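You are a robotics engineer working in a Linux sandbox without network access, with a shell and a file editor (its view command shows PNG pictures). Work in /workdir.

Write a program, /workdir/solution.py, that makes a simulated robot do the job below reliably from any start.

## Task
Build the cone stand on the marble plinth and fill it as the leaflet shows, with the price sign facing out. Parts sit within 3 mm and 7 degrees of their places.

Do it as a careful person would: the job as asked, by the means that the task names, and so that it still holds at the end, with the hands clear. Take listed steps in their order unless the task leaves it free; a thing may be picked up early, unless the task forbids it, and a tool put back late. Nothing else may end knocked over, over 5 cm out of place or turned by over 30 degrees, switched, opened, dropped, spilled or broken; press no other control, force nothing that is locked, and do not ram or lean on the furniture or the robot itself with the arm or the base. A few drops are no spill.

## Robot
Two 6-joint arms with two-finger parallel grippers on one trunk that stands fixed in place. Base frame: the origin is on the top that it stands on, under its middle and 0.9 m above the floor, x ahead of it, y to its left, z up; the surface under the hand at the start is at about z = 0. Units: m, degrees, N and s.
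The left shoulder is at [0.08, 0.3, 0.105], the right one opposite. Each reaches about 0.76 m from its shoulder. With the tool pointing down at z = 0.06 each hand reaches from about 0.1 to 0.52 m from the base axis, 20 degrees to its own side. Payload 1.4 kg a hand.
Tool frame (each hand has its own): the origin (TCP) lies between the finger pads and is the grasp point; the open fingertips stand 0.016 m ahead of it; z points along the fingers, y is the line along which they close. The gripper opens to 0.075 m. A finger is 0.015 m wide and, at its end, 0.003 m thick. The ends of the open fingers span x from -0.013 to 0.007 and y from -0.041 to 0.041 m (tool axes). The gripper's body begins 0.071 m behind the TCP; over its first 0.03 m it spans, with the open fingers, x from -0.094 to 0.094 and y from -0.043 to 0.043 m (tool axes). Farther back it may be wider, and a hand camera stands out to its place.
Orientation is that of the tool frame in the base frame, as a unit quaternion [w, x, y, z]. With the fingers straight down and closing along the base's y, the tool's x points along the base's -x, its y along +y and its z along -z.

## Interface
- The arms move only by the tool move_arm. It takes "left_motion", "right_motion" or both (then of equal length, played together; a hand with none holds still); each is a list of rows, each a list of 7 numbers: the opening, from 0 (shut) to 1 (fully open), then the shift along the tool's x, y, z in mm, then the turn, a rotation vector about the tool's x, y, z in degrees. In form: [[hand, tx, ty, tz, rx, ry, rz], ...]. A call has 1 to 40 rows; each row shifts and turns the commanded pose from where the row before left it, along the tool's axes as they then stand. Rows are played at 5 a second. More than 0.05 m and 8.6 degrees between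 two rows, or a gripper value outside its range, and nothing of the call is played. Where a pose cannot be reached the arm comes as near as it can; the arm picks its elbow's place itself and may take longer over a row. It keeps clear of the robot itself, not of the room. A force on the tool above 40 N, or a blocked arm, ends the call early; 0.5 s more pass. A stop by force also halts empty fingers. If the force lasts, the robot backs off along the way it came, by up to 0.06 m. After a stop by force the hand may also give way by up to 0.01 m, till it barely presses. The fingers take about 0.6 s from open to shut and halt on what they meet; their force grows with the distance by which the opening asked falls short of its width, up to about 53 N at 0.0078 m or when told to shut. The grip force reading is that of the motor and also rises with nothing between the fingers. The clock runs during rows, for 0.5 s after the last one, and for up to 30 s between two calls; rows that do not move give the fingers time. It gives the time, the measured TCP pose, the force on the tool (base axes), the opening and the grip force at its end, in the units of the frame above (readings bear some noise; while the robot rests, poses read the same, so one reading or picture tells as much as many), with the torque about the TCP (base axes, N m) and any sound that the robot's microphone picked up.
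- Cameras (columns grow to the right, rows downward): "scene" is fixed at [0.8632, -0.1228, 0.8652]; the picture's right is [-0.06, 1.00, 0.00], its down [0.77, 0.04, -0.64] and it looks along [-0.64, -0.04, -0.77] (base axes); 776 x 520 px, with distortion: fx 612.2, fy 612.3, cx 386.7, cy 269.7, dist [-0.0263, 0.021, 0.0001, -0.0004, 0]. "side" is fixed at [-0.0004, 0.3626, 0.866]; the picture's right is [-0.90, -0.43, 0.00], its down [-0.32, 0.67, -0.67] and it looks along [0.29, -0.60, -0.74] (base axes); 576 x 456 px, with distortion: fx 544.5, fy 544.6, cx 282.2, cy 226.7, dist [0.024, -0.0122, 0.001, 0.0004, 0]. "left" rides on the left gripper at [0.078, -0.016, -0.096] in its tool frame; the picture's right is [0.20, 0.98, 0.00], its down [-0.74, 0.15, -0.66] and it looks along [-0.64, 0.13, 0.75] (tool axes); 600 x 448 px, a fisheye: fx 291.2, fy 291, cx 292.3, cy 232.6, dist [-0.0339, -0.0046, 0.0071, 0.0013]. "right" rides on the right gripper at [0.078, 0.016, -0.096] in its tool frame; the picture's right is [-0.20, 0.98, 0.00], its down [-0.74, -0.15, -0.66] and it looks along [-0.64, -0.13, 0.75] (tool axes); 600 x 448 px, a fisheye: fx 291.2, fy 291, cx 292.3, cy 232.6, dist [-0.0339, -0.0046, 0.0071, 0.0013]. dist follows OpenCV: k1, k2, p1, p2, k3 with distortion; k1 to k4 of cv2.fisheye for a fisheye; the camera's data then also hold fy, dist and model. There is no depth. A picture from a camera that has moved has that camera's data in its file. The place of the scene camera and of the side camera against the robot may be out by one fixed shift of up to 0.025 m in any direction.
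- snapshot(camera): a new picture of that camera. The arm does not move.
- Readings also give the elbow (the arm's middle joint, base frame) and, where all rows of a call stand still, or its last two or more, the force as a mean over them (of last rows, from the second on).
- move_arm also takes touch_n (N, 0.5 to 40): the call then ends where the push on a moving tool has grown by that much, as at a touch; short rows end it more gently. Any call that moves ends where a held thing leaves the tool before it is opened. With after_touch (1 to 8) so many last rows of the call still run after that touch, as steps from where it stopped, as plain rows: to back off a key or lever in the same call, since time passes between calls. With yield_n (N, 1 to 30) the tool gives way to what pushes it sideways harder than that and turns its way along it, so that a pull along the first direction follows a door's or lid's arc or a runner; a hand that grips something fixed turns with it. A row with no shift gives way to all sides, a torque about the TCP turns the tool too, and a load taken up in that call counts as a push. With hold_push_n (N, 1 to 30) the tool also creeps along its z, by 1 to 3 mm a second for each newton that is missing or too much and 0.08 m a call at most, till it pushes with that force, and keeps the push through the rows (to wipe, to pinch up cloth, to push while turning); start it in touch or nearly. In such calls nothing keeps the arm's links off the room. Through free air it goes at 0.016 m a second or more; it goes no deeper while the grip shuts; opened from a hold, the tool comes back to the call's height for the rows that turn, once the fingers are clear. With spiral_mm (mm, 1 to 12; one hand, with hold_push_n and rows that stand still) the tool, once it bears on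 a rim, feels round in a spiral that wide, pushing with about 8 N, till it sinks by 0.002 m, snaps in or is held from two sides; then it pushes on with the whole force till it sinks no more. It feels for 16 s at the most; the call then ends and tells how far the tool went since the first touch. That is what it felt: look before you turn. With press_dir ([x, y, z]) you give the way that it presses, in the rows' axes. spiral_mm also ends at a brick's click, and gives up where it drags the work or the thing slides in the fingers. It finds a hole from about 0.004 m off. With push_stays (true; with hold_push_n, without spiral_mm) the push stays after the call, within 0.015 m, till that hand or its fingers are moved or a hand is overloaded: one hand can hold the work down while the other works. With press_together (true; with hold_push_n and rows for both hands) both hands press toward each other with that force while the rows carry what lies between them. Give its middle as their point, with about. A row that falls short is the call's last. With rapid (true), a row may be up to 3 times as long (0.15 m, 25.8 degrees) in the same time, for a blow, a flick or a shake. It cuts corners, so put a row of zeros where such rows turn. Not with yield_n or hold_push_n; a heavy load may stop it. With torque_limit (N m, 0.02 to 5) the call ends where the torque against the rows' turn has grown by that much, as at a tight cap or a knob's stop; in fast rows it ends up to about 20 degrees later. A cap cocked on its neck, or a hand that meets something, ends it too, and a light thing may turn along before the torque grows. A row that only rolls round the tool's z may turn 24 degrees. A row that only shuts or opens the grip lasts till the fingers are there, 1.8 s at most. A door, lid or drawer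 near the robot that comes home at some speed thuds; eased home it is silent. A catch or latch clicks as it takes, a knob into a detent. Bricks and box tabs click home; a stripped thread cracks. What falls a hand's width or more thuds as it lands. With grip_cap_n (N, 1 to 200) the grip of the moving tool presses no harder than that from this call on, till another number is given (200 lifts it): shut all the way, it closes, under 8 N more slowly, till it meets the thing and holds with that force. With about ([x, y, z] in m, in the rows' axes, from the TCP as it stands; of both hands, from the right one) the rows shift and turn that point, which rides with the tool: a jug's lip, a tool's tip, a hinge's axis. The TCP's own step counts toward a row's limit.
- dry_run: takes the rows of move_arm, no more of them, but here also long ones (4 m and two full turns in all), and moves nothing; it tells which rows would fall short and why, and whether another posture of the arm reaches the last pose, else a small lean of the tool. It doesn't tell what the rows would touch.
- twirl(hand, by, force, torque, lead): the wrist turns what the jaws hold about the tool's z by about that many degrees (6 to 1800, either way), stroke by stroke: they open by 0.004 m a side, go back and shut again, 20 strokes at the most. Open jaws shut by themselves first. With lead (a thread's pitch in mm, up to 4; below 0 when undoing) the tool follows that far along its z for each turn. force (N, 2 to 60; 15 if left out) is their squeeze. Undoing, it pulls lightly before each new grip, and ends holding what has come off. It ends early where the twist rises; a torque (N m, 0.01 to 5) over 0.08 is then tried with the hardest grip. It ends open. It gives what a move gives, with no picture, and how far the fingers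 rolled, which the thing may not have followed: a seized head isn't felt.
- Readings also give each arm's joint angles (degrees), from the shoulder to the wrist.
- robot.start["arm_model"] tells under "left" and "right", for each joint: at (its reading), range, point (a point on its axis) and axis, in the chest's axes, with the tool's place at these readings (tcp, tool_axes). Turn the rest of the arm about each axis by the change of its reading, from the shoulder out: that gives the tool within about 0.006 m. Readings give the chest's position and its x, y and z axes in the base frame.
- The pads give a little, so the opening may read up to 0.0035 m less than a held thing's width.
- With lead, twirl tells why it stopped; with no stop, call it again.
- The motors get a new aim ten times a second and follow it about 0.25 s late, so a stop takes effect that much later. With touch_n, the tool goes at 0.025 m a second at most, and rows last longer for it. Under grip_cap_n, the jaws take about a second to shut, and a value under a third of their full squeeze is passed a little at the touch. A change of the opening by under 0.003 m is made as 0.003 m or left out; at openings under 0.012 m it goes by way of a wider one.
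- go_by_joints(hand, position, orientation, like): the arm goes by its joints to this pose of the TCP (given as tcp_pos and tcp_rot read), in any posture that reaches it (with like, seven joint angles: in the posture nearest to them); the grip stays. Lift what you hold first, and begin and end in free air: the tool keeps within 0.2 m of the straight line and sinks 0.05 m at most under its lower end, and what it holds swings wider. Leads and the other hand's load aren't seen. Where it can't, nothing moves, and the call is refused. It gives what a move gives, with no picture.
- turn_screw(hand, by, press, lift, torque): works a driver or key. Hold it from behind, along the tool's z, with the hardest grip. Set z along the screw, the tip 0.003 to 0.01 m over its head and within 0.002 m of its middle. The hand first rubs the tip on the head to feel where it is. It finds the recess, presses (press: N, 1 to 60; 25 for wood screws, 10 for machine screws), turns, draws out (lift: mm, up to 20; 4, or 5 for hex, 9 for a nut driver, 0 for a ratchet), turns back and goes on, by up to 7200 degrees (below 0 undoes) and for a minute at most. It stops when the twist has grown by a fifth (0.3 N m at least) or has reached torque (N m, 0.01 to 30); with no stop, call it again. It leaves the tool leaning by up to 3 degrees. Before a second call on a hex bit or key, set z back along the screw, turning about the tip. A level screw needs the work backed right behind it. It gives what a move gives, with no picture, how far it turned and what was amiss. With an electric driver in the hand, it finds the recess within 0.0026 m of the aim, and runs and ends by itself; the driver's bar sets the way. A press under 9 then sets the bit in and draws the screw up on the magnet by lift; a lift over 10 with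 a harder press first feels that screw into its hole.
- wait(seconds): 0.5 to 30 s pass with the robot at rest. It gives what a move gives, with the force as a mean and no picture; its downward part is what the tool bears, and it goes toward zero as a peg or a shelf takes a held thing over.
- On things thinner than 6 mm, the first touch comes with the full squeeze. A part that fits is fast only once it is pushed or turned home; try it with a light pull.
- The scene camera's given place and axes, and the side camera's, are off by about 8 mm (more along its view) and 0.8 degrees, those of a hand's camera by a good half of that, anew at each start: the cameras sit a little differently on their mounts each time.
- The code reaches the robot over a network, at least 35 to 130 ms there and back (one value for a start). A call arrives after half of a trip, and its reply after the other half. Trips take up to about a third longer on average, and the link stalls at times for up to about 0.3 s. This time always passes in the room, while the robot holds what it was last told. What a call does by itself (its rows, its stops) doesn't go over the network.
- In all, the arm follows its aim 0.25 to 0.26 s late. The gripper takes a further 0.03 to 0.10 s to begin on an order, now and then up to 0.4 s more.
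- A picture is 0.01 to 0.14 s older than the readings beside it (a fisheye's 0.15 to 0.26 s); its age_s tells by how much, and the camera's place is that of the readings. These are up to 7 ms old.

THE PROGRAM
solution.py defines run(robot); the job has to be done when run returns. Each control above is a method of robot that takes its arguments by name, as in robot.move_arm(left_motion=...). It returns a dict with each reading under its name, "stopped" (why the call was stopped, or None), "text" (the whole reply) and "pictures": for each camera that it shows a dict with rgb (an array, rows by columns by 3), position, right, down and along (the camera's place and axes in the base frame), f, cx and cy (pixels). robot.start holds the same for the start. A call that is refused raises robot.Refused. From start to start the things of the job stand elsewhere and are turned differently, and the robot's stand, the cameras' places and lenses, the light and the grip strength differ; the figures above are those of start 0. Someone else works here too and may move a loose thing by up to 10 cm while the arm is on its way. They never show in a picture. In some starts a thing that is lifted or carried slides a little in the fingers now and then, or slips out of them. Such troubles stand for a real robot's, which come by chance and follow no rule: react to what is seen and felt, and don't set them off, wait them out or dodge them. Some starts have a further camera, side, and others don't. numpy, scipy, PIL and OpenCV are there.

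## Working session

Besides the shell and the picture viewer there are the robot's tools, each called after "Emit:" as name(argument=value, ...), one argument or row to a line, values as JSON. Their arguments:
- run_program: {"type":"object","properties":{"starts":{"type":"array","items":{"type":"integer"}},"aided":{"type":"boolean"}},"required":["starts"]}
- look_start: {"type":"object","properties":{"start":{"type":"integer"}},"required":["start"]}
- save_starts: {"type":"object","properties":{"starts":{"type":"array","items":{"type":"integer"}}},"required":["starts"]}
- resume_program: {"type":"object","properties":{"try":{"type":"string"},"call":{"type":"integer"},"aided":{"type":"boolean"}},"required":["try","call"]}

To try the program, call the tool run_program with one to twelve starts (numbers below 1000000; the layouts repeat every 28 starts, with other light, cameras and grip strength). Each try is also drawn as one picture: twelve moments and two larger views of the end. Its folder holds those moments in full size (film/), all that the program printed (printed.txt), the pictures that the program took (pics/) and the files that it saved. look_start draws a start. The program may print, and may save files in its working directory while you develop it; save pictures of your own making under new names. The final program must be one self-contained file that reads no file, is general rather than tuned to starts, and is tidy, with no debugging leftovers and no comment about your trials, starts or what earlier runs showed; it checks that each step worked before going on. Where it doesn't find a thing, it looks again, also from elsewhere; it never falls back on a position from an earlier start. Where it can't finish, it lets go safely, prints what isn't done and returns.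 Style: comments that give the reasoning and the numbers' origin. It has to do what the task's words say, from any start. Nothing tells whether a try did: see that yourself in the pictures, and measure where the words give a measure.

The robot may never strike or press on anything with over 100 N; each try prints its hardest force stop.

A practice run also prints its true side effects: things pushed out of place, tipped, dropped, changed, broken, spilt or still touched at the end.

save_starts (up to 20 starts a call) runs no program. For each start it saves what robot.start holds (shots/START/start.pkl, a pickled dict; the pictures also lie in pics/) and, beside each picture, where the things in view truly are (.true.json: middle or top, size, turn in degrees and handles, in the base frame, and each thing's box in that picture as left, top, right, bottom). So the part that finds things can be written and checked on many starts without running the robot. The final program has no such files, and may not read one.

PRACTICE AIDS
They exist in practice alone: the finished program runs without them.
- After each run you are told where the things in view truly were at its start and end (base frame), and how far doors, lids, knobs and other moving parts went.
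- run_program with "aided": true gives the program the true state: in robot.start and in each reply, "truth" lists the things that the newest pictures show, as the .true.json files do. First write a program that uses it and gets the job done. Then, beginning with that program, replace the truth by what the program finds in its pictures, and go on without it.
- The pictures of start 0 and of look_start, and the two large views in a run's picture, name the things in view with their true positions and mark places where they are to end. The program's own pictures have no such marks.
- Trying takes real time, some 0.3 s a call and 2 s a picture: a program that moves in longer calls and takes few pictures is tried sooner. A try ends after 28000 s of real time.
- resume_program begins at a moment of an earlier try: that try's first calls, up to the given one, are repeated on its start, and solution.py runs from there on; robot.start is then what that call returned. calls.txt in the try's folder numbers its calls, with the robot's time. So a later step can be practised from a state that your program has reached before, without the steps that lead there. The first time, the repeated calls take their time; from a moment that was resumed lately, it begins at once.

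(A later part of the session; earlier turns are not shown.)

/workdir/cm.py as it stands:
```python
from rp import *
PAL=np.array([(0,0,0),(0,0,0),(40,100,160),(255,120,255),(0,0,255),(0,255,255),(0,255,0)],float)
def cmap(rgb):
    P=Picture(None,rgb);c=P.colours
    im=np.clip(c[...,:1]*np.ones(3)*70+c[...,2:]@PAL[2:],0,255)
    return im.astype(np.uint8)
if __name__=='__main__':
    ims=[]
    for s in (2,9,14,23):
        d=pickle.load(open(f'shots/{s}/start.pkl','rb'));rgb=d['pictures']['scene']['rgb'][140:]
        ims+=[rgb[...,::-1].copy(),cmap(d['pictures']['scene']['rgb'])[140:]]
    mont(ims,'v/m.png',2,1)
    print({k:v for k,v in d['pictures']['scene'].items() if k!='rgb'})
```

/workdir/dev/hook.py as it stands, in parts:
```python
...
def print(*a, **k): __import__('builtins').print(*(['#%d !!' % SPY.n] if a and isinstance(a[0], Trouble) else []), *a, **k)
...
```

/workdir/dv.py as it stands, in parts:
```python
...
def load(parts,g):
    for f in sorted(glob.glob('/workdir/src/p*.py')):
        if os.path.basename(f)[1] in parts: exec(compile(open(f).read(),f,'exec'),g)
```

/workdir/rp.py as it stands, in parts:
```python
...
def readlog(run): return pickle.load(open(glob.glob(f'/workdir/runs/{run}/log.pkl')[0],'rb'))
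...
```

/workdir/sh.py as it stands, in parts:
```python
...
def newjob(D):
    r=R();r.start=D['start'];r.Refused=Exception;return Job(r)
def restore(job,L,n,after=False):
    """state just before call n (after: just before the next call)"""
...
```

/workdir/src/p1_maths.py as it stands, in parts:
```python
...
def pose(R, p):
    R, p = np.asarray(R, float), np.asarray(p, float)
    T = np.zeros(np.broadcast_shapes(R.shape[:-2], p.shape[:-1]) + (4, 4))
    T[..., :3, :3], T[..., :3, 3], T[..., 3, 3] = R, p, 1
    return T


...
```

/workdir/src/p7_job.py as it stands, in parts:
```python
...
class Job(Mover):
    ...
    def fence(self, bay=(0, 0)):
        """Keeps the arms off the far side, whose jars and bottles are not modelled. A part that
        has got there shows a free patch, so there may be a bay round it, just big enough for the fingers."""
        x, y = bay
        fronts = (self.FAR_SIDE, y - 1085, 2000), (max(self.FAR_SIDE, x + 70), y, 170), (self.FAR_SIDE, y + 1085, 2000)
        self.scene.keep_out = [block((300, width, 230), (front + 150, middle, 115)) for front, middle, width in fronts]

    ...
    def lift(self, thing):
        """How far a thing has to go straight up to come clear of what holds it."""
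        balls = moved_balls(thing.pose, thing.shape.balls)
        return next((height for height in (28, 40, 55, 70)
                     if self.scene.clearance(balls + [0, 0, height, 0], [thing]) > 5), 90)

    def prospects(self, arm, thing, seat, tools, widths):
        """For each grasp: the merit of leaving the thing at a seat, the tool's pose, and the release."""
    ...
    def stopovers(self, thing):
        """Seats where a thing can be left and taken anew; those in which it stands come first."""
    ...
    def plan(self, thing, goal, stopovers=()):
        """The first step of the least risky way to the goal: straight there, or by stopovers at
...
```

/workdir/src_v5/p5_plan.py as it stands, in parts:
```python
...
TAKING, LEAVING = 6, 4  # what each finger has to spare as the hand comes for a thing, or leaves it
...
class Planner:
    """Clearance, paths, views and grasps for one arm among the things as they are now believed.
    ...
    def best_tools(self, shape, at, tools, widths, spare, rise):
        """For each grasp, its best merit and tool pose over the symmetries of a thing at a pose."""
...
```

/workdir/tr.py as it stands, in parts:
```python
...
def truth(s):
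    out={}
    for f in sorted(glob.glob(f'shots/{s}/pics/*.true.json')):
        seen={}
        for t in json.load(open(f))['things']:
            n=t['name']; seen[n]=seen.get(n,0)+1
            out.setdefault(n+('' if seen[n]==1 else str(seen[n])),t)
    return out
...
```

```bash
cd /workdir; cat sh.py dev/hook.py dev/m5.py mk.sh mkr.py ed.py; cat runs/015_start275/printed.txt | cut -c1-200 | tail -80
```

```text
"""show logged pictures with the believed outlines: sh.py run n1 n2 ... (state after the picture)"""
from rp import *
import rp
from cm import cmap
class R: pass
_jobs={}
def newjob(D):
    r=R();r.start=D['start'];r.Refused=Exception;return Job(r)
def restore(job,L,n,after=False):
    """state just before call n (after: just before the next call)"""
    e=L[n-1+after];S=job.scene;names={t.name:t for t in S.things};names.update({a.side:a for a in S.arms});names[None]=None
    last=[f['r'] for f in L[:n-1+after] if 'left_tcp_pos' in f['r']]
    for a in S.arms:
        a.q=None
        if last: a.take(last[-1])
        a.q=e['q'][a.side];a.errors=e['err'][a.side].copy();a.nudge(0);a.held=None;a.command=e['cmd'][a.side]
    S.overview.local=e['over']
    for t in S.things:
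        t.misses,t.confirmed=e.get('flags',{}).get(t.name,(0,True))
        if t.name in e['things']:
            c,t.local,_=e['things'][t.name];t.carrier=names[c]
            if t.held: t.carrier.held=t
        elif t.carrier is None or t.held or t.carrier.known: t.local=t.carrier=None
    S.belief.cov=[f['cov'] for f in L[:n+after] if 'cov' in f][-1].copy()
    return e
def camera_of(job,name): return job.scene.overview if name=='scene' else [a for a in job.arms if a.side==name][0].camera
def show(job,L,n,sc=1.0,after=True):
    restore(job,L,n,after);c=L[n-1]['kw']['camera'];rgb=L[n-1]['r']['pictures'][c]['rgb']
    im=overlay(job,type('A',(),dict(camera=camera_of(job,c))),rgb,sc);cv2.putText(im,str(n),(5,20),0,.7,(0,255,255),2);return im
if __name__=='__main__':
    D=readlog(sys.argv[1]);L=D['log'];job=newjob(D);ns=[int(a) for a in sys.argv[2:] if a.isdigit()];ims=[]
    for n in ns:
        ims.append(show(job,L,n,1.1 if len(ns)<=4 else .85))
        if 'c' in sys.argv: ims.append(cv2.resize(cmap(L[n-1]['r']['pictures'][L[n-1]['kw']['camera']]['rgb']),ims[-1].shape[1::-1]))
    mont(ims,'v/m.png',2 if len(ims)<=4 else 3)


# ======== development only
import pickle, time, traceback
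np.set_printoptions(precision=1, suppress=True, linewidth=200)
LOG = []
class Spy:
    def __init__(s, robot): s.r = robot; s.start = robot.start; s.Refused = robot.Refused; s.n = 0; s.truth = robot.start.get('truth'); s.job = None; s.last = robot.start
    def __getattr__(s, name):
        def call(**kw):
            e = dict(n=s.n + 1, call=name, kw=kw)
            if s.job:
                e['cmd'] = {a.side: a.command for a in s.job.arms}; e['err'] = {a.side: a.errors.copy() for a in s.job.arms}
                e['things'] = {t.name: (getattr(t.carrier, 'name', None) or getattr(t.carrier, 'side', None), t.local, t.pose) for t in s.job.scene.things if t.known}
                e['gap'] = {a.side: a.gap for a in s.job.arms}; e['q'] = {a.side: a.q for a in s.job.arms}; e['over'] = s.job.scene.overview.local; e['flags'] = {t.name: (t.misses, t.confirmed) for t in s.job.scene.things}; e['grip'] = {a.side: a.grip for a in s.job.arms}; e['done'] = [t.name for t in s.job.done]; e['slots'] = [s.job.end_slots.index(s.job.goals[u]) for u in s.job.uprights]
                if name == 'snapshot': e['cov'] = s.job.scene.belief.cov.astype(np.float64)
            r = getattr(s.r, name)(**kw); s.n += 1
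            if r.get('truth'): s.truth = r['truth']
            if 'clock' in r: s.last = r
            e['r'] = {k: v for k, v in r.items() if k != 'arm_model'}
            LOG.append(e)
            if name != 'dry_run' and name != 'snapshot':
                ex = [l for l in r['text'].split('\n') if not l.startswith(('left_', 'right_', 'chest', 'clock', 'right joints', 'left joints'))]
                if ex: print('   #%d TEXT' % s.n, ex)
            return r
        return call
def say(*a): print('#%d %.0fs' % (SPY.n, SPY.last['clock']), *a, flush=True)
_fit, _track, _detect, _look = Scene.fit, Scene.track, Scene.detect, Mover.look
def print(*a, **k): __import__('builtins').print(*(['#%d !!' % SPY.n] if a and isinstance(a[0], Trouble) else []), *a, **k)
FITS = []; NOTES = []
def fit_(s, p, t, *a):
    f = _fit(s, p, t, *a); f.thing = t; f.sur = s.belief.surprise(p.camera, t, f) if f.expected >= 12 and t.known else -1; FITS.append(f); return f
def short(t): return ''.join(w[:2] for w in t.name.split())
def track_(s, p, t, insist):
    FITS.clear(); m = t.misses; r = _track(s, p, t, insist)
    if FITS and (insist or FITS[0].expected >= 20 and (len(FITS) > 1 or t.name == 'plinth')): NOTES.append(short(t) + ('+' if r else '-' if t.misses > m else '?') + '>'.join('%d/%d(%.0f)' % (f.matched, f.expected, f.sur) for f in FITS))
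    return r
def detect_(s, p, t, *a):
    FITS.clear(); r = _detect(s, p, t, *a)
    if r: NOTES.append('DET[%s %s %s]' % (short(t), t.pose[:3, 3], max(('%d/%d' % (f.matched, f.expected) for f in FITS if f.thing is t), key=lambda x: eval('2*' + x.replace('/', '-')))))
    return r
def vec(A, B): return step_between(A, B) / spread(1, 1)
def look_(s, cam, *a):
    NOTES.clear(); r = _look(s, cam, *a)
    for arm in s.arms:
        if arm.held:
            t = arm.held; T, cov = s.scene.belief.doubt(s.plinth, t)
            if getattr(t, 'first', None) is None or t.first[0] != s.picks: t.first = (s.picks, t.local); NOTES.append('local %s' % t.local[:3, 3])
            NOTES.append('| slid %s sd %s' % (vec(inv(t.first[1]), inv(t.local)), np.sqrt(np.diag(cov)) / spread(1, 1)))
            if t in s.goals and s.offset(t, s.goals[t])[0] < 110:
                NOTES.append('at %s' % min((vec(s.goals[t].pose, t.pose @ y) for y in t.shape.symmetries), key=lambda v: norm(v[3:])))
    say('look', cam.name[0], *NOTES); return r
Scene.fit, Scene.track, Scene.detect, Mover.look = fit_, track_, detect_, look_
Job.picks = 0
def wrap(name, before, after=None):
    f = getattr(Job, name)
    def g(s, *a, **k):
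        t0 = time.process_time()
        if before: before(s, *a, **k)
        r = f(s, *a, **k)
        if after: after(s, r, time.process_time() - t0, *a, **k)
        return r
    setattr(Job, name, g)
def on_pick(s, t, st):
    s.picks += 1; G = t.shape.grasps; g = st.grasp
    say('PICK', t.name, st.arm.side, 'at', t.pose[:3, 3], 'grasp', G.tools[g][:3, 3], 'y', G.tools[g][:3, 1], 'z', G.tools[g][:3, 2], 'w', G.widths[g], 'tool z', st.tool[:3, 2], 'lift', s.lift(t))
wrap('pick', on_pick, lambda s, r, dt, t, st: say('  held gap %.1f grip %.0f' % (st.arm.gap, SPY.last[st.arm.side + '_grip_force'])))
wrap('place', lambda s, t, seat: say('PLACE', t.name, 'goal' if seat is s.goals.get(t) else 'stopover', seat.pose[:3, 3], 'release', s.held_prospect(t, seat)[2]))
wrap('plan', None, lambda s, r, dt, t, goal, *a: a and say('plan', t.name, '%.1f' % r[0], r[1].side, 'direct' if r[4] is goal else 'via', '%.0fs' % dt))
wrap('check', None, lambda s, r, dt, t: s.offset(t, s.goals[t])[0] < 40 and say('sits', t.name, r, min((vec(s.goals[t].pose, t.pose @ y) for y in t.shape.symmetries), key=lambda v: norm(v[3:]))))
wrap('watch', lambda s, *a: say('WATCH'))
wrap('lower', None, lambda s, r, dt, arm, aim, b: say('  inserted to %.1f' % (arm.pose - aim(0))[2, 3]))
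wrap('review', lambda s: say('REVIEW'))
wrap('calibrate', lambda s: say('CALIBRATE'), lambda s, r, dt: show(s))
def show(job):
    for a in job.arms: print(a.side, *[str(np.round(x, 2).tolist()) for x in (a.errors / np.r_[spread(1, 1), [DEG] * 18, spread(1, 1)]).reshape(5, 6)])
    print('  ', *['%s %s' % (short(t), t.pose[:3, 3]) for t in job.scene.things if t.known])
def run(robot):
    global SPY
    SPY = Spy(robot); t0 = time.time()
    try:
        job = Job(SPY); SPY.job = job
        try: main(job)
        except Trouble as t: print(t)
        job.finish()
    except Exception: traceback.print_exc(file=__import__('sys').stdout)
    finally:
        if SPY.job: show(SPY.job)
        print('real %.0f s, cpu %.0f s' % (time.time() - t0, time.process_time()))
        pickle.dump(dict(start=robot.start, log=LOG), open('log.pkl', 'wb'))
# recovery practice: lets go of each plate once while it is carried; the cones are left out
_play = Mover.play
DROP = {'first upright', 'shelf', 'price sign'}
def play_(s, arm, commands, rest=2, **k):
    if arm.held and arm.held.name in DROP and len(commands) > 14:
        DROP.discard(arm.held.name); n = int(len(commands) * np.random.default_rng(int(arm.pose[0, 3] * 1000)).uniform(.12, .85))
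        _play(s, arm, commands[:n], 0); t = arm.held; say('DROP', t.name, t.pose[:3, 3])
        arm.grip = 1; _play(s, arm, [], 4); arm.grip = 0
        return _play(s, arm, [], 6)
    return _play(s, arm, commands, rest, **k)
Mover.play = play_
def main(job):
    for c in job.cones: del job.goals[c]; job.done.add(c)
    job.build()
#!/bin/bash
cd /workdir; cat src/p*.py dev/hook.py dev/$1.py > solution.py; python -m py_compile solution.py && wc -l solution.py
"""solution.py that goes on from the state after call n of a logged try: mkr.py run n [dev main]"""
import sys,pickle,base64,zlib,glob,numpy as np
run,n=sys.argv[1],int(sys.argv[2]);main=sys.argv[3] if len(sys.argv)>3 else 'm3'
D=pickle.load(open(f'runs/{run}/log.pkl','rb'));L=D['log'];start=dict(D['start'])
start['pictures']={k:{**v,'rgb':np.zeros_like(v['rgb'])} for k,v in start['pictures'].items()};start.pop('truth',None)
e={k:v for k,v in L[n].items() if k not in('r','kw')};e['cov']=[f['cov'] for f in L[:n+1] if 'cov' in f][-1]
last={k:v for k,v in [f['r'] for f in L[:n] if 'left_tcp_pos' in f['r']][-1].items() if k not in('pictures','truth')}
spots={}
for f in L[:n]:
    for k,v in f.get('things',{}).items(): spots[k]=v[2][:2,3]
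blob=base64.b64encode(zlib.compress(pickle.dumps((start,e,last,spots,n)))).decode()
src=''.join(open(f).read() for f in sorted(glob.glob('src/p*.py')))+open('dev/hook.py').read()+open(f'dev/{main}.py').read()
src+='''
import base64,zlib
START,E,LAST,SPOTS,N=pickle.loads(zlib.decompress(base64.b64decode(%r)))
_init=Spy.__init__
def init_(s,robot): _init(s,robot);s.start=START;s.last=LAST
Spy.__init__=init_
def explore_(job):
    S=job.scene;names={t.name:t for t in S.things};names.update({a.side:a for a in S.arms});names[None]=None
    for a in S.arms:
        a.q=None;a.take(LAST);a.errors=E['err'][a.side].copy();a.nudge(0);a.command=E['cmd'][a.side];a.grip=E['grip'][a.side]
    S.overview.local=E['over']
    for t in S.things:
        t.misses,t.confirmed=E['flags'][t.name];t.carrier=t.local=None
        if t.name in E['things']:
            c,t.local,_=E['things'][t.name];t.carrier=names[c]
            if t.held: t.carrier.held=t
        else: t.last_spot=SPOTS.get(t.name)
    S.belief.cov=E['cov'].copy();job.done={names[k] for k in E['done']}
    for u,i in zip(job.uprights,E['slots']): job.goals[u]=job.end_slots[i]
    job.fence();job.order(job.robot.wait,seconds=.5)
Job.explore=explore_;Job.calibrate=lambda s:None
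'''%blob
open('solution.py','w').write(src);compile(src,'s','exec');print(len(src))
def edit(name,*pairs):
    import glob
    p=glob.glob('/workdir/src/%s*.py'%name)[0] if len(name)==2 else name;s=open(p).read()
    for a,b in zip(pairs[::2],pairs[1::2]):
        assert s.count(a)==1,(s.count(a),a)
        s=s.replace(a,b)
    open(p,'w').write(s)
#50 238s look r pl+158/162(9)
#53 251s look r pl+154/154(4)
#56 263s look r pl+167/168(6)
#59 274s look r pl+136/138(1)
#61 280s look r pabo+71/83(3)
#63 290s look r pabo+53/58(3)
#66 308s look r pabo+57/63(2)
right [1.61, 2.02, -1.25, 0.39, -0.64, -0.37] [-0.26, 0.34, 0.27, 3.46, 0.45, 3.26] [0.0, 0.06, 0.02, 0.54, 0.86, 0.0] [0.11, -0.03, -0.02, -0.02, 0.05, 0.05] [-3.56, 2.3, 0.87, -0.55, -0.11, -0.1]
left [-7.38, -1.43, -1.42, 0.05, -1.17, -0.46] [-0.32, 0.43, 0.48, -0.39, 0.37, -2.32] [0.0, 0.02, -0.02, 0.49, 0.59, 0.0] [-0.0, 0.0, 0.0, 0.0, -0.0, -0.0] [5.2, 0.59, -0.19, -0.07, -0.21, -0.32]
   pl [208.2  33.2   0.1] pabo [ 267.1 -262.9   -0.1] cobo [396.3 351.4  -0. ] le [495.8 -28.8  -0. ] sh [ 265.8 -212.3   28.8] fiup [ 279.8 -332.3   54.5] seup [ 189.7 -335.2   54.8] prsi [ 369.9 -32
#69 323s look r fiup+59/69(6)
#69 323s plan first upright 0.6 left direct 0s
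#69 323s PICK first upright left at [ 279.3 -332.2   54.6] grasp [ 0.   2.6 37.5] y [1. 0. 0.] z [ 0.  -0.9 -0.5] w 28.0 tool z [ 0.  -0.9 -0.5] lift 28
#75 353s look l fiup+78/83(5)
#78 356s look l fiup+77/83(0)
#81 360s look l fiup+75/84(0)
#84 364s look l fiup+86/94(2) local [30.2  0.3 20.8] | slid [-0.  0.  0. -0.  0.  0.] sd [0.7 0.6 0.4 0.5 0.2 0.8]
#84 364s   held gap 27.0 grip 56
#84 364s plan first upright 0.1 left direct 0s
#84 364s PLACE first upright goal [318.4  68.5  52.4] release 0
#85 370s DROP first upright [ 297.4 -253.2   85.9]
#87 !! the first upright slipped out of the fingers
#91 393s look s pl+50/60(2) DET[fiup [ 265.9 -311.7   26.4] 99/100]
#94 405s look r fiup+106/111(13)
#97 418s look r pl+68/69(0) fiup+93/112(6)
#97 418s plan first upright 3.3 right direct 0s
#97 418s PICK first upright right at [ 264.  -312.1   27.4] grasp [  0.  -13.   43.5] y [-1. -0. -0.] z [ 0.   0.9 -0.5] w 28.0 tool z [ 0.2  0.4 -0.9] lift 28
#100 428s look r fiup+107/110(4)
#102 430s look r fiup+104/108(3)
#107 436s look r fiup+107/107(1) seup+19/67(19)>53/67(168)
#110 441s look r fiup+93/93(1) seup+25/64(57)>49/64(111) local [28.9 -0.1 33.8] | slid [ 0. -0.  0. -0. -0. -0.] sd [0.6 0.6 0.6 0.5 0.2 0.7]
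#110 441s   held gap 27.0 grip 56
#110 441s plan first upright 0.1 right direct 0s
#110 441s PLACE first upright goal [318.3  69.2  52.4] release 0
#114 463s look r pl+46/46(1) fiup+83/93(0) | slid [-0.2 -0.1 -0.  -0.1  0.3  0. ] sd [0.3 0.6 0.3 0.6 0.2 0.6] at [-2.4 -0.7 30.4  0.  -0.3 -0.2]
#117 466s look r pl+46/46(0) fiup+81/93(2) | slid [ 0.  -0.1 -0.2 -0.  -0.1  0. ] sd [0.2 0.5 0.2 0.4 0.1 0.5] at [ 0.1 -0.3 27.8  0.5  0.2 -0.1]
#125 475s look r pl+42/44(1) fiup+80/93(0) | slid [-0.  -0.1 -0.1 -0.1  0.  -0. ] sd [0.2 0.5 0.2 0.4 0.1 0.5] at [-0.6  0.3 17.4 -0.1  0.1 -0.3]
#133 493s   inserted to -0.1
#134 493s look r pl+41/42(1) fiup+62/68(0) | slid [-0.1 -0.1  0.  -0.1  0.3 -0. ] sd [0.2 0.6 0.3 0.8 0.1 0.4] at [-0.3 -0.7 -0.1 -0.5 -0.1 -0.1]
#137 497s look r pl+50/51(2) fiup+72/85(0)
#143 528s look l pl+44/47(1) fiup+60/73(1)
#143 528s sits first upright True [ 0.3  0.  -0.1 -0.7  0.4  0.1]
#147 546s look r seup+68/75(6)
#147 546s plan second upright inf right direct 3s
#147 !! no good grasp brings the second upright on
#149 555s look r seup+58/75(0)
#149 555s plan second upright inf right direct 3s
#149 !! no good grasp brings the second upright on
#151 566s look r seup+60/65(1)
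#151 566s plan second upright inf right direct 3s
#151 !! no good grasp brings the second upright on
#153 575s look r seup+59/69(0)
#153 575s plan second upright inf right direct 3s
#153 !! no good grasp brings the second upright on
#155 582s look r seup+59/66(0)
#155 582s plan second upright inf right direct 3s
#155 !! no good grasp brings the second upright on
#157 591s look r seup+64/70(0)
#157 591s plan second upright inf right direct 3s
#157 !! no good grasp brings the second upright on
#159 598s look r seup+67/73(0)
#159 598s plan second upright inf right direct 3s
#159 !! no good grasp brings the second upright on
#161 607s look r seup+58/73(0)
#161 607s plan second upright inf right direct 3s
#161 !! no good grasp brings the second upright on
#163 616s look r seup+63/77(0)
#163 616s plan second upright inf right direct 3s
#163 !! no good grasp brings the second upright on
#165 625s look r seup+77/88(2)
#165 625s plan second upright inf right direct 3s
#165 !! no good grasp brings the second upright on
#167 634s look r seup+65/75(2)
#167 634s plan second upright inf right direct 3s
#167 !! no good grasp brings the second upright on
Not in place: second upright, shelf, price sign
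right [2.19, 1.87, -0.29, 0.17, -0.65, -0.34] [-0.23, 0.29, -0.34, 3.56, 0.56, 3.33] [0.0, 0.05, 0.16, 0.27, 0.88, 0.0] [0.0, -0.0, -0.0, -0.0, 0.0, 0.0] [-3.2, 2.1, 1.44, -0.64, -0.21, -0.04]
left [-7.35, -1.24, -1.27, 0.01, -1.19, -0.41] [-0.29, 0.36, 0.44, -0.37, 0.37, -2.53] [0.0, 0.04, -0.01, 0.46, 0.7, 0.0] [0.0, -0.0, -0.0, -0.0, 0.0, -0.0] [4.82, 0.41, -0.05, -0.07, -0.11, -0.44]
   pl [208.4  33.6   0.2] pabo [ 267.8 -262.1   -0.1] cobo [396.2 352.1  -0. ] le [496.  -28.5  -0. ] sh [ 266.3 -212.    28.9] fiup [318.6  69.4  52.4] seup [ 188.2 -334.3   54.4] prsi [ 370.6 -328.5
real 1095 s, cpu 108 s
```

```bash
cd /workdir; cat rp.py | head -40; cat t5.py; cat t14.py; cat t31.py; cat t16.py
```

```text
"""offline replay of a log"""
from dv import *
load('1234567',globals())
from mont import mont
from tr import truth
np.set_printoptions(precision=1,suppress=True,linewidth=190)
def overlay(job,arm,rgb,sc=1.0,things=None):
    S=job.scene;cam=arm.camera
    im=cv2.resize(np.ascontiguousarray(rgb[...,::-1]),None,fx=sc,fy=sc,interpolation=cv2.INTER_CUBIC)
    for t in things or S.things:
        if not t.known: continue
        pick=S.visible(cam,cam.pose,t.shape,t.pose,S.solids([t]),S.robot_balls())
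        if not len(pick): continue
        T=inv(cam.pose)@t.pose;P=t.shape.outline(inv(T)[:3,3],pick)[0]
        for u in cam.project(moved(T,P)): cv2.circle(im,tuple(((u+.5)*sc).astype(int).tolist()),1,(255,255,0),-1)
    return im
def readlog(run): return pickle.load(open(glob.glob(f'/workdir/runs/{run}/log.pkl')[0],'rb'))
def pics(run):
    return [(e['n'],e['kw']['camera'],e['r']['pictures'][e['kw']['camera']]['rgb']) for e in readlog(run)['log'] if e['call']=='snapshot']
from rp import *
import sys

import rp; rp.standard_grasps=lambda *a:None
NAMES={'plinth':'marble plinth','parts board':'wooden parts board','cone board':'wooden cone board','leaflet':'leaflet','red cone':'red snack cone','yellow cone':'yellow snack cone','green cone':'green snack cone','bottle cap':'water bottle cap'}
class R: pass
def errs(job,T):
    txt=''
    for t in job.scene.things:
        if t.name in NAMES:
            tt=T.get(NAMES[t.name])
            if not t.known: txt+=' %-14s'%(t.name[:3]+' --');continue
            if not tt: txt+=' %-14s'%(t.name[:3]+' ??');continue
            d=norm(t.pose[:2,3]-np.array(tt['centre'][:2])*1000)
            if 'cone' in t.name and 'board' not in t.name:
                a=np.degrees(np.arccos(t.pose[2,2]))-tt["tilt"]
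            else: a=(np.degrees(np.arctan2(t.pose[1,0],t.pose[0,0]))-tt['yaw']+180)%360-180 if 'cap' not in t.name else 0
            txt+=' %-14s'%('%s %.0f/%.0f%s'%(t.name[:3],d,a,'!!' if d>35 or abs(a)>12 else ''))
    return txt
if __name__=='__main__':
  for s in map(int,sys.argv[1:]):
    r=R();r.start=pickle.load(open(f'shots/{s}/start.pkl','rb'));job=Job(r);S=job.scene;t0=time.time()
    rgb=r.start['pictures']['scene']['rgb'];S.study(Picture(S.overview,rgb))
    print('%2d'%s,errs(job,truth(s)),'%.0fs'%(time.time()-t0),flush=True)
    cv2.imwrite(f'v/sc{s}.png',overlay(job,type('A',(),dict(camera=S.overview)),rgb))
"""false positives: search logged pictures for things that are shown elsewhere / not there"""
from sh import *
D=readlog(sys.argv[1]);L=D['log'];job=newjob(D);S=job.scene;ims=[];res={}
snaps=[e for e in L[60:-1] if e['call']=='snapshot'][::int(sys.argv[2])]
t0=time.time()
for e in snaps:
    c=e['kw']['camera'];rgb=e['r']['pictures'][c]['rgb']
    for t in (job.uprights[0],job.sign,job.shelf,job.cones[0],job.cones[1]):
        restore(job,L,e['n'],True)
        if t.held: continue
        cam=camera_of(job,c);P=Picture(cam,rgb);true=t.pose;t.lose();t.seats=[]
        if S.detect(P,t):
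            d=norm((t.pose-true)[:3,3]);res.setdefault(t.name,[]).append(int(d))
            if d>25 and len(ims)<9:
                im=overlay(job,type('A',(),dict(camera=cam)),rgb,.8,[t]);cv2.putText(im,'%d %s'%(e['n'],t.name),(5,20),0,.7,(0,255,255),2);ims.append(im)
print(len(snaps),time.time()-t0,res)
if ims: mont(ims,'v/m.png',3)
"""plans for dropped plates: thing count"""
from sh import *
import re
rng=np.random.default_rng(int(sys.argv[3]) if len(sys.argv)>3 else 0)
def settle(S,t,T):
    B=t.shape.balls;sol=[(s,inv(f)) for s,f in S.solids([t]) if s.box_distance(moved(inv(f),T[None,:3,3]))[0]<260]
    def height(Ts):
        z=np.full(len(Ts),130.);P=moved(Ts,B[:,:3])
        for _ in range(14):
            Q=P+z[:,None,None]*Z;d=Q[...,2]-B[:,3]
            for s,b in sol: d=np.minimum(d,s.distance(moved(b,Q))-B[:,3])
            z-=d.min(1)
        return z
    best=T
    for sd in (15,8,4,2,1):
        c=pose(rotation(np.c_[rng.normal(0,sd*DEG,(30,2)),np.zeros(30)]*(np.arange(30)>0)[:,None])@best[:3,:3],T[:3,3]);h=height(c);best=c[h.argmin()]
    return shift(0,0,h.min())@best
if __name__=='__main__':
  name=sys.argv[1]
  for run in ('013_start228','013_start232','013_start242','013_start243','013_start248','012_start214','012_start204','012_start198'):
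    D=readlog(run);L=D['log'];job=newjob(D);S=job.scene;job.fence();t=[t for t in S.things if t.name.startswith(name)][0]
    ln=[l for l in open(f'runs/{run}/printed.txt') if 'PLACE '+t.name+' goal' in l][0];n=int(ln.split()[0][1:])
    for k in range(int(sys.argv[2])):
        restore(job,L,n,True)
        for u,i in zip(job.uprights,L[n].get('slots',(0,1))): job.goals[u]=job.end_slots[i]
        a=t.pose[:2,3];b=job.goals[t].pose[:2,3];t.carrier.held=None
        xy=a+(b-a)*rng.uniform(0,.9)+rng.normal(0,35,2)
        T=settle(S,t,shift(*xy,0)@turn(Z,rng.uniform(0,7))@pose(t.shape.rests[rng.integers(len(t.shape.rests))][:3,:3],np.zeros(3)))
        t.put(None,T,spread(1,1));t0=time.time();st=job.plan(t,job.goals[t],job.stopovers(t));G=t.shape.grasps
        nrm=T[:3,2] if name=='shelf' else T[:3,1]
        print(run[-3:],T[:3,3],'tilt %2.0f'%(np.arccos(abs(nrm[2]))/DEG),'risk %.1f'%st.risk,st.arm.side,'direct' if st.seat is job.goals[t] else 'via '+(st.seat.carrier.name if st.seat.carrier else 'bare'),G.tools[st.grasp][:3,3],st.tool[:3,2],'%.0fs'%(time.time()-t0),flush=True)
from rp import *
class R: pass
def setup(s,built=True,move=None):
    r=R();r.start=pickle.load(open(f'shots/{s}/start.pkl','rb'));r.Refused=Exception;job=Job(r);T=truth(s)
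    if 'leaflet' not in T:
        for k in (s+28,s-28):
            if os.path.exists(f'shots/{k}') and 'leaflet' in truth(k): T['leaflet']=truth(k)['leaflet']
    b=T['wooden parts board'];T.setdefault('leaflet',dict(centre=[b['centre'][0]+.235,b['centre'][1]+.23],yaw=b['yaw']))
    for t,n in ((job.plinth,'marble plinth'),(job.parts_board,'wooden parts board'),(job.cone_board,'wooden cone board'),(job.leaflet,'leaflet')):
        t.put(None,level(T[n]['centre'][0]*1000,T[n]['centre'][1]*1000,0,T[n]['yaw']),spread(1,1))
    if move is not None: job.plinth.local=shift(*move,0)@job.plinth.local
    if built:
        for p in [*job.uprights,job.shelf,*job.cones]: p.put(job.plinth,job.goals[p].local,spread(1,1));job.done.add(p)
    job.scene.keep_out=[block((200,2000,230),(740,0,115))]
    for a in job.arms:
        a.q=np.array([65 if a.side=='left' else -65,-25,10,-45,0,0])*DEG;a.nudge(0)
    return job,T
def desc(G,g): return '%s%+4.0f%s d%s'%('E' if G.widths[g]>20 else 'F',np.degrees(np.arctan2(G.tools[g][1 if G.widths[g]>20 else 0,2],-G.tools[g][2,2])),'+' if G.tools[g][:2,1].sum()>0 else '-',G.costs[g])
if __name__=='__main__':
  for s in range(28):
    job,T=setup(s);G=job.sign.shape.grasps;txt=''
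    for arm in job.arms:
        m,_,rel=job.prospects(arm,job.sign,job.goals[job.sign],G.tools,G.widths)
        for fam in (G.widths>20,G.widths<20):
            g=np.where(fam,m,-np.inf).argmax();txt+=' | %s %5.1f n%2d %-12s r%d'%(arm.side[0],m[g] if fam[g] else -99,((m>1)&fam).sum(),desc(G,g),rel[g])
    print('%2d'%s,job.goals[job.sign].pose[:2,3].round(),'%4.0f'%T['marble plinth']['yaw'],txt)
```

```bash
cd /workdir; export OMP_NUM_THREADS=1 OPENBLAS_NUM_THREADS=1; python sh.py 015_start275 91 107 147 165
```

```text
(no output)
```

View /workdir/v/m.png

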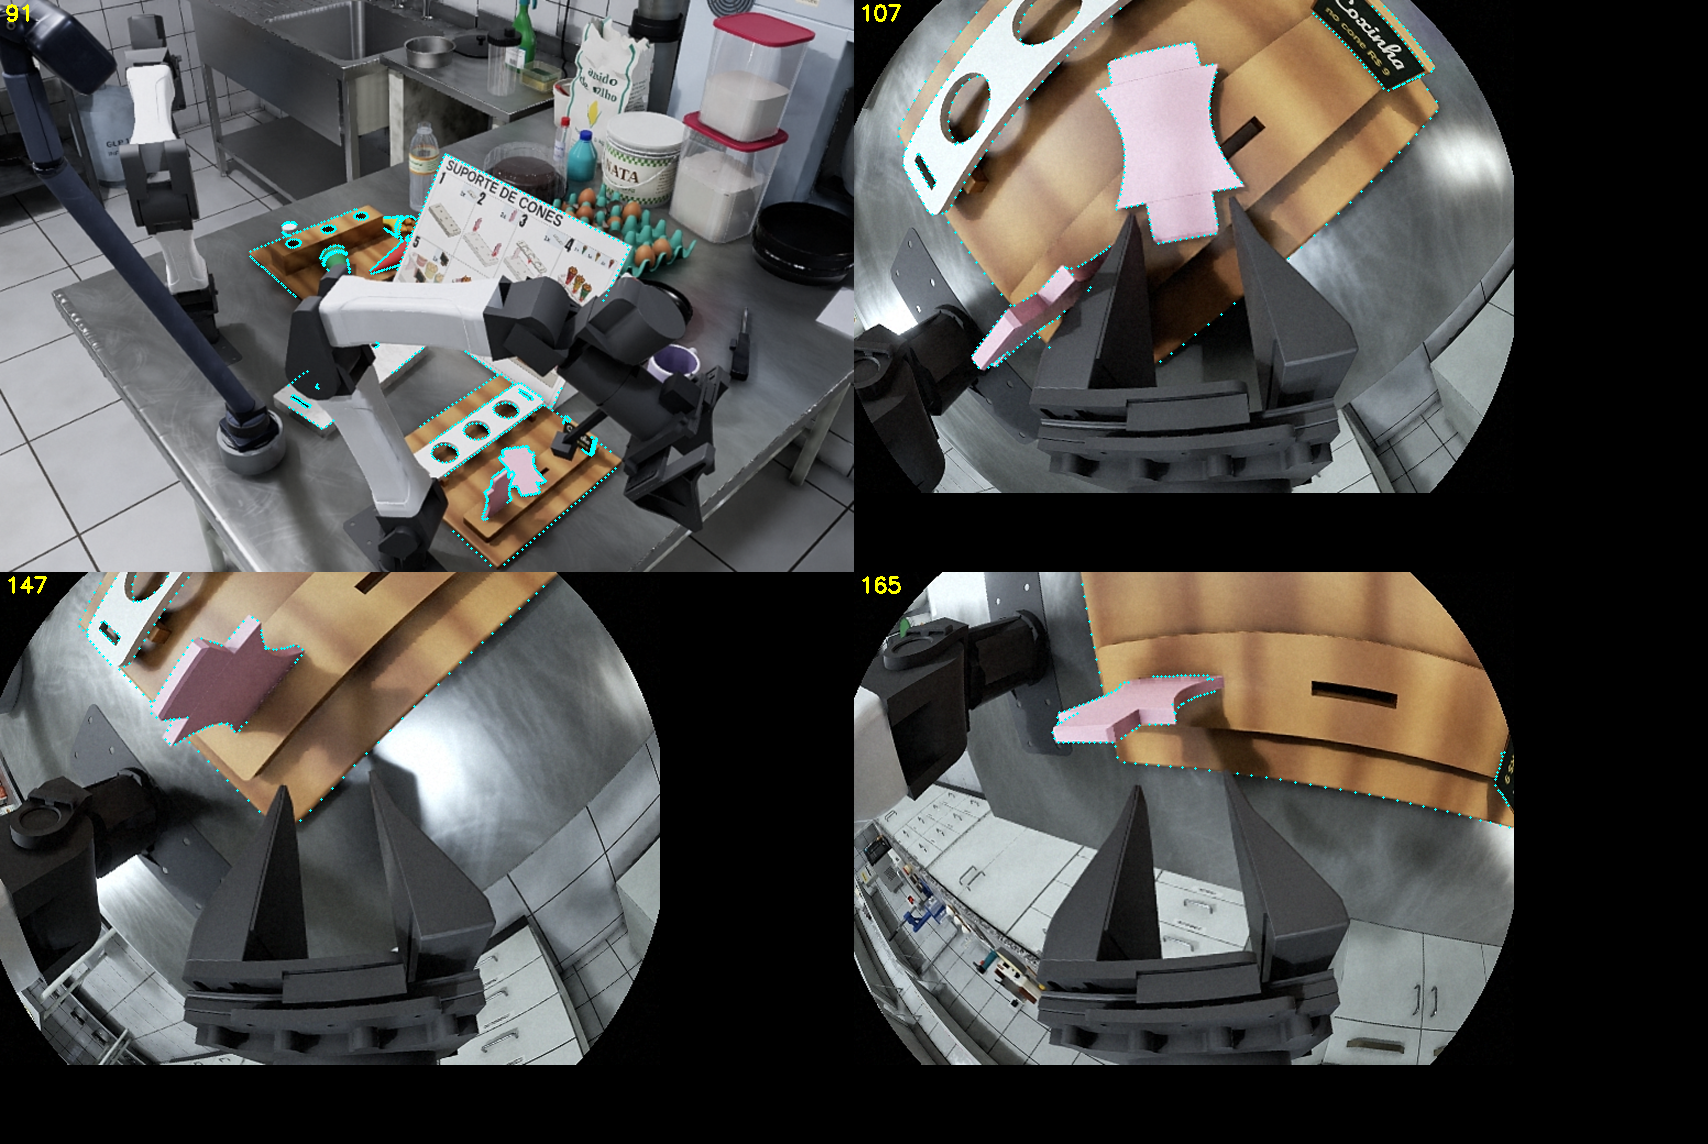

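```bash
cd /workdir; export OMP_NUM_THREADS=1 OPENBLAS_NUM_THREADS=1; cat > t32.py <<'E'
from sh import *
D=readlog('015_start275');L=D['log'];job=newjob(D);S=job.scene;job.fence()
for n in (69,143,147):
  restore(job,L,n,True);t=job.uprights[1];G=t.shape.grasps
  for u,i in zip(job.uprights,L[n].get('slots',(0,1))): job.goals[u]=job.end_slots[i]
  print(n,t.pose[:3,3],job.lift(t),L[n]['slots'],[ (x.name,x.pose[:3,3].round()) for x in S.things if x.known and 'cap' in x.name])
  for arm in job.arms:
    m,T=Planner(S,arm,[t],alone=True).best_tools(t.shape,t.pose,G.tools,G.widths,TAKING,job.lift(t))
    print(arm.side,'take',np.isfinite(m).sum(),(m>0).sum(),m.max())
    for s in job.end_slots:
        m2=job.prospects(arm,t,s,G.tools,G.widths)[0];print('   slot',s.pose[:3,3],np.isfinite(m2).sum(),(m2>0).sum(),m2.max(),'both',np.minimum(m,m2).max())
  st=job.plan(t,job.goals[t],job.stopovers(t));print(st.risk)
E
python t32.py
```

```text
69 [ 189.2 -335.1   54.9] 28 [1, 1] [('bottle cap', array([377., 509.,  -0.]))]
right take 18 18 3.2440511779545838
   slot [92.5 25.2 52.3] 18 6 7.762565974665484 both -inf
   slot [318.4  68.6  52.4] 74 66 9.93194703595203 both 2.1083627941102687
left take 8 8 8.985722059122516
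   slot [92.5 25.2 52.3] 10 0 -0.5910723346542346 both -inf
   slot [318.4  68.6  52.4] 114 114 9.931756101435543 both 8.985722059122516
0.6014676090674304
143 [ 185.9 -334.6   53.1] 28 [1, 0] [('bottle cap', array([376., 510.,  -0.]))]
right take 12 10 2.113115497492551
   slot [92.6 25.6 52.3] 18 6 7.609022465241191 both -inf
   slot [318.5  69.1  52.4] 74 10 3.3039397467635796 both 0.4619030343033175
left take 8 8 9.00888508080755
   slot [92.6 25.6 52.3] 10 0 -0.420385553107133 both -inf
   slot [318.5  69.1  52.4] 114 28 3.3316587438856304 both -2.435884702051076
inf
147 [ 189.1 -334.6   54.1] 28 [1, 0] [('bottle cap', array([376., 510.,  -0.]))]
right take 18 18 3.4833793450033608
   slot [92.6 25.6 52.3] 18 6 7.614082433156561 both -inf
   slot [318.5  69.1  52.4] 74 10 3.312867811797873 both 1.8935316200272796
left take 8 8 9.00876015579366
   slot [92.6 25.6 52.3] 10 0 -0.42072491954232016 both -inf
   slot [318.5  69.1  52.4] 114 28 3.331656572164589 both -2.4359376216550714
inf
```

```bash
cd /workdir; export OMP_NUM_THREADS=1 OPENBLAS_NUM_THREADS=1; ls runs/015_start275 | head -20; cat tr.py; cat t20.py; cat > t33.py <<'E'
from sh import *
for s in range(28):
    T=truth(s);print(s,*['%s %s %4.0f'%(k[:12],(np.array(T[k]['centre'][:2])*1000).round(),T[k]['yaw']) for k in ('marble plinth','wooden parts board','wooden cone board') if k in T])
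for run in sorted(glob.glob('runs/*/log.pkl')):
    try: L=pickle.load(open(run,'rb'))['log']
    except Exception as e: continue
    s=int(run.split('start')[1].split('/')[0]);T=truth(s%28)
    ps=[e['things']['plinth'][2] for e in L if 'things' in e and 'plinth' in e['things']]
    if len(ps)>60:
        y=lambda P:np.degrees(np.arctan2(P[1,0],P[0,0]))
        print(run[5:17],s%28,(np.array(T['marble plinth']['centre'][:2])*1000).round(),'%.0f'%T['marble plinth']['yaw'],ps[0][:2,3].round(),ps[55][:2,3].round(),ps[-1][:2,3].round(),'%.0f %.0f'%(y(ps[55]),y(ps[-1])),'MOVED %.0f'%norm(ps[-1][:2,3]-ps[0][:2,3]) if norm(ps[-1][:2,3]-ps[0][:2,3])>30 else '')
E
python t33.py
```

```text
calls.txt
film
film.png
log.pkl
pics
printed.txt
solution.py
import json,glob,sys,pickle,numpy as np
def truth(s):
    out={}
    for f in sorted(glob.glob(f'shots/{s}/pics/*.true.json')):
        seen={}
        for t in json.load(open(f))['things']:
            n=t['name']; seen[n]=seen.get(n,0)+1
            out.setdefault(n+('' if seen[n]==1 else str(seen[n])),t)
    return out
if __name__=='__main__':
  for s in range(40):
    T=truth(s); d=pickle.load(open(f'shots/{s}/start.pkl','rb'))
    f=lambda n:'%s(%4d,%4d,%2d|%4d,%2d)'%(n[:3],*(np.array(T[n]['centre'])*1000),T[n]['yaw'],T[n]['tilt']) if n in T else n[:3]+'?'
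    g=lambda n:'%s(%4d,%4d|%4d)'%(n[-11:-8] if 'board' in n else n[:3],*(np.array(T[n]['centre'][:2])*1000),T[n]['yaw']) if n in T else n[:3]+'?'
    print('%2d'%s,*[g(n) for n in ['marble plinth','wooden parts board','wooden cone board','leaflet']],*[f(n) for n in ['red snack cone','yellow snack cone','green snack cone']], 'side' in d['pictures'])
from t16 import *
import time
for s in map(int,sys.argv[1:]):
    job,T=setup(s);G=job.sign.shape.grasps;t=job.sign;goal=job.goals[t]
    txt='%2d'%s
    for k in range(4):
        t0=time.time();st=job.plan(t,goal,job.stopovers(t))
        kind='goal' if st.seat is goal else getattr(st.seat.carrier,'name','flat')
        txt+=' | %.1f %s %s -> %s %s %.0fs'%(st.risk,st.arm.side[0],desc(G,st.grasp),kind,(inv(st.seat.carrier.pose)@st.seat.pose if st.seat.carrier else st.seat.pose)[:2,3].round(),time.time()-t0)
        if st.seat is goal or st.risk>100: break
        t.put(st.seat.carrier,st.seat.local,spread(1,1));job.halts[t]+=1
    print(txt,flush=True)
0 marble plint [ 265. -119.]  -13 wooden parts [ 286. -460.]  -92 wooden cone  [447. 159.]  -92
1 marble plint [ 283. -149.]  -95 wooden parts [ 277. -443.]  -92 wooden cone  [386. 154.]  -92
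2 marble plint [270.  27.] -178 wooden parts [ 289. -233.]  -92 wooden cone  [401. 360.]  -85
3 marble plint [ 274. -114.] -155 wooden parts [ 319. -428.]  -91 wooden cone  [403. 155.]  -90
4 marble plint [ 264. -202.]  -56 wooden parts [ 316. -537.]  -83 wooden cone  [420. 101.]  -89
5 marble plint [ 211. -150.]  -94 wooden parts [ 276. -456.]  -94 wooden cone  [393. 140.]  -89
6 marble plint [ 269. -114.]  169 wooden parts [ 288. -475.]  -93 wooden cone  [412. 142.]  -94
7 marble plint [231.  47.] -133 wooden parts [ 275. -276.]  -89 wooden cone  [411. 348.]  -96
8 marble plint [253.  62.] -163 wooden parts [ 313. -245.]  -90 wooden cone  [403. 355.]  -90
9 marble plint [270. -95.]  169 wooden parts [ 295. -478.]  -92 wooden cone  [384. 148.]  -95
10 marble plint [ 248. -112.] -151 wooden parts [ 298. -501.]  -90 wooden cone  [403. 155.]  -90
11 marble plint [ 216. -120.]   -1 wooden parts [ 297. -466.]  -93 wooden cone  [396. 150.]  -90
12 marble plint [241. -59.]  -21 wooden parts [ 296. -375.]  -94 wooden cone  [445. 244.]  -94
13 marble plint [ 271. -113.]  -25 wooden parts [ 305. -427.]  -90 wooden cone  [403. 155.]  -90
14 marble plint [ 216. -107.]    2 wooden parts [ 284. -466.]  -95 wooden cone  [409. 137.]  -94
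15 marble plint [ 170. -130.]  175 wooden parts [ 325. -460.]  -89 wooden cone  [403. 155.]  -90
16 marble plint [263.  10.]    0 wooden parts [ 289. -240.]  -94 wooden cone  [404. 350.]  -89
17 marble plint [ 317. -141.]  -78 wooden parts [ 278. -440.]  -93 wooden cone  [403. 155.]  -90
18 marble plint [183. -22.]  -87 wooden parts [ 293. -459.]  -85 wooden cone  [438. 159.]  -92
19 marble plint [ 356. -200.]  -93 wooden parts [ 318. -520.]  -88 wooden cone  [403. 105.]  -90
20 marble plint [ 269. -136.]  177 wooden parts [ 284. -461.]  -94 wooden cone  [370. 133.]  -81
21 marble plint [338. 160.] -104 wooden parts [ 308. -143.]  -91 wooden cone  [403. 455.]  -90
22 marble plint [203. -48.]  127 wooden parts [ 328. -380.]  -85 wooden cone  [441. 253.]  -89
23 marble plint [219.  35.]   12 wooden parts [ 281. -260.]  -87 wooden cone  [403. 355.]  -90
24 marble plint [ 298. -150.]  123 wooden parts [ 309. -447.]  -90 wooden cone  [391. 153.]  -90
25 marble plint [ 268. -144.] -143 wooden parts [ 314. -486.]  -90 wooden cone  [403. 155.]  -90
26 marble plint [215.  41.]   -3 wooden parts [ 267. -256.]  -94 wooden cone  [414. 381.]  -88
27 marble plint [ 280. -171.]  178 wooden parts [ 306. -446.]  -91 wooden cone  [403. 155.]  -90
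008_start0/l 0 [ 265. -119.] -13 [ 267. -120.] [ 263. -115.] [ 261. -115.] -12 -12 
008_start21/ 21 [338. 160.] -104 [338. 158.] [343. 166.] [343. 168.] -104 -103 
008_start27/ 27 [ 280. -171.] 178 [ 286. -175.] [ 282. -175.] [ 282. -176.] 178 178 
008_start5/l 5 [ 211. -150.] -94 [ 223. -139.] [ 217. -153.] [ 216. -152.] -93 -93 
010_start0/l 0 [ 265. -119.] -13 [ 262. -123.] [ 259. -117.] [ 260. -117.] -12 -12 
010_start5/l 5 [ 211. -150.] -94 [ 188. -143.] [ 214. -147.] [ 215. -144.] -93 -93 
011_start114 2 [270.  27.] -178 [270.  27.] [264.  26.] [264.  22.] -179 -179 
011_start116 4 [ 264. -202.] -56 [ 280. -182.] [ 213. -161.] [ 214. -160.] -55 -55 MOVED 69
011_start120 8 [253.  62.] -163 [276.  56.] [253.  59.] [255.  60.] -163 -163 
011_start125 13 [ 271. -113.] -25 [ 259. -108.] [ 260. -115.] [ 260. -111.] -26 -26 
011_start130 18 [183. -22.] -87 [168. -13.] [177. -22.] [175. -23.] -87 -87 
011_start139 27 [ 280. -171.] 178 [ 275. -190.] [ 280. -172.] [ 280. -172.] 178 178 
012_start198 2 [270.  27.] -178 [256.  28.] [263.  27.] [263.  27.] -179 -179 
012_start200 4 [ 264. -202.] -56 [ 275. -218.] [ 258. -205.] [ 260. -205.] -56 -56 
012_start204 8 [253.  62.] -163 [267.  65.] [252.  60.] [254.  60.] -163 -162 
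012_start214 18 [183. -22.] -87 [180. -33.] [179. -25.] [178. -25.] -87 -87 
012_start217 21 [338. 160.] -104 [335. 189.] [288. 168.] [289. 167.] -104 -104 MOVED 51
013_start228 4 [ 264. -202.] -56 [ 264. -228.] [ 258. -205.] [ 260. -208.] -56 -56 
013_start232 8 [253.  62.] -163 [256.  64.] [220. -21.] [220. -24.] -162 -162 MOVED 95
013_start237 13 [ 271. -113.] -25 [ 284. -117.] [ 261. -114.] [ 265. -113.] -26 -26 
013_start242 18 [183. -22.] -87 [164. -34.] [178. -23.] [178. -23.] -87 -87 
013_start243 19 [ 356. -200.] -93 [ 363. -200.] [ 352. -202.] [ 352. -202.] -93 -93 
013_start248 24 [ 298. -150.] 123 [ 298. -168.] [ 290. -147.] [ 291. -147.] 123 123 
014_start232 8 [253.  62.] -163 [220. -24.] [219. -25.] [219. -25.] -163 -163 
015_start253 1 [ 283. -149.] -95 [ 292. -161.] [ 287. -151.] [ 288. -151.] -95 -95 
015_start258 6 [ 269. -114.] 169 [ 264. -137.] [ 272. -174.] [ 275. -172.] 170 170 MOVED 37
015_start262 10 [ 248. -112.] -151 [ 249. -117.] [ 247. -115.] [ 248. -114.] -151 -151 
015_start267 15 [ 170. -130.] 175 [ 171. -123.] [ 220. -104.] [ 222. -102.] 174 174 MOVED 55
015_start271 19 [ 356. -200.] -93 [ 331. -207.] [ 350. -203.] [ 343. -206.] -93 -94 
015_start275 23 [219.  35.] 12 [209.  34.] [208.  33.] [208.  34.] 11 11 
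```

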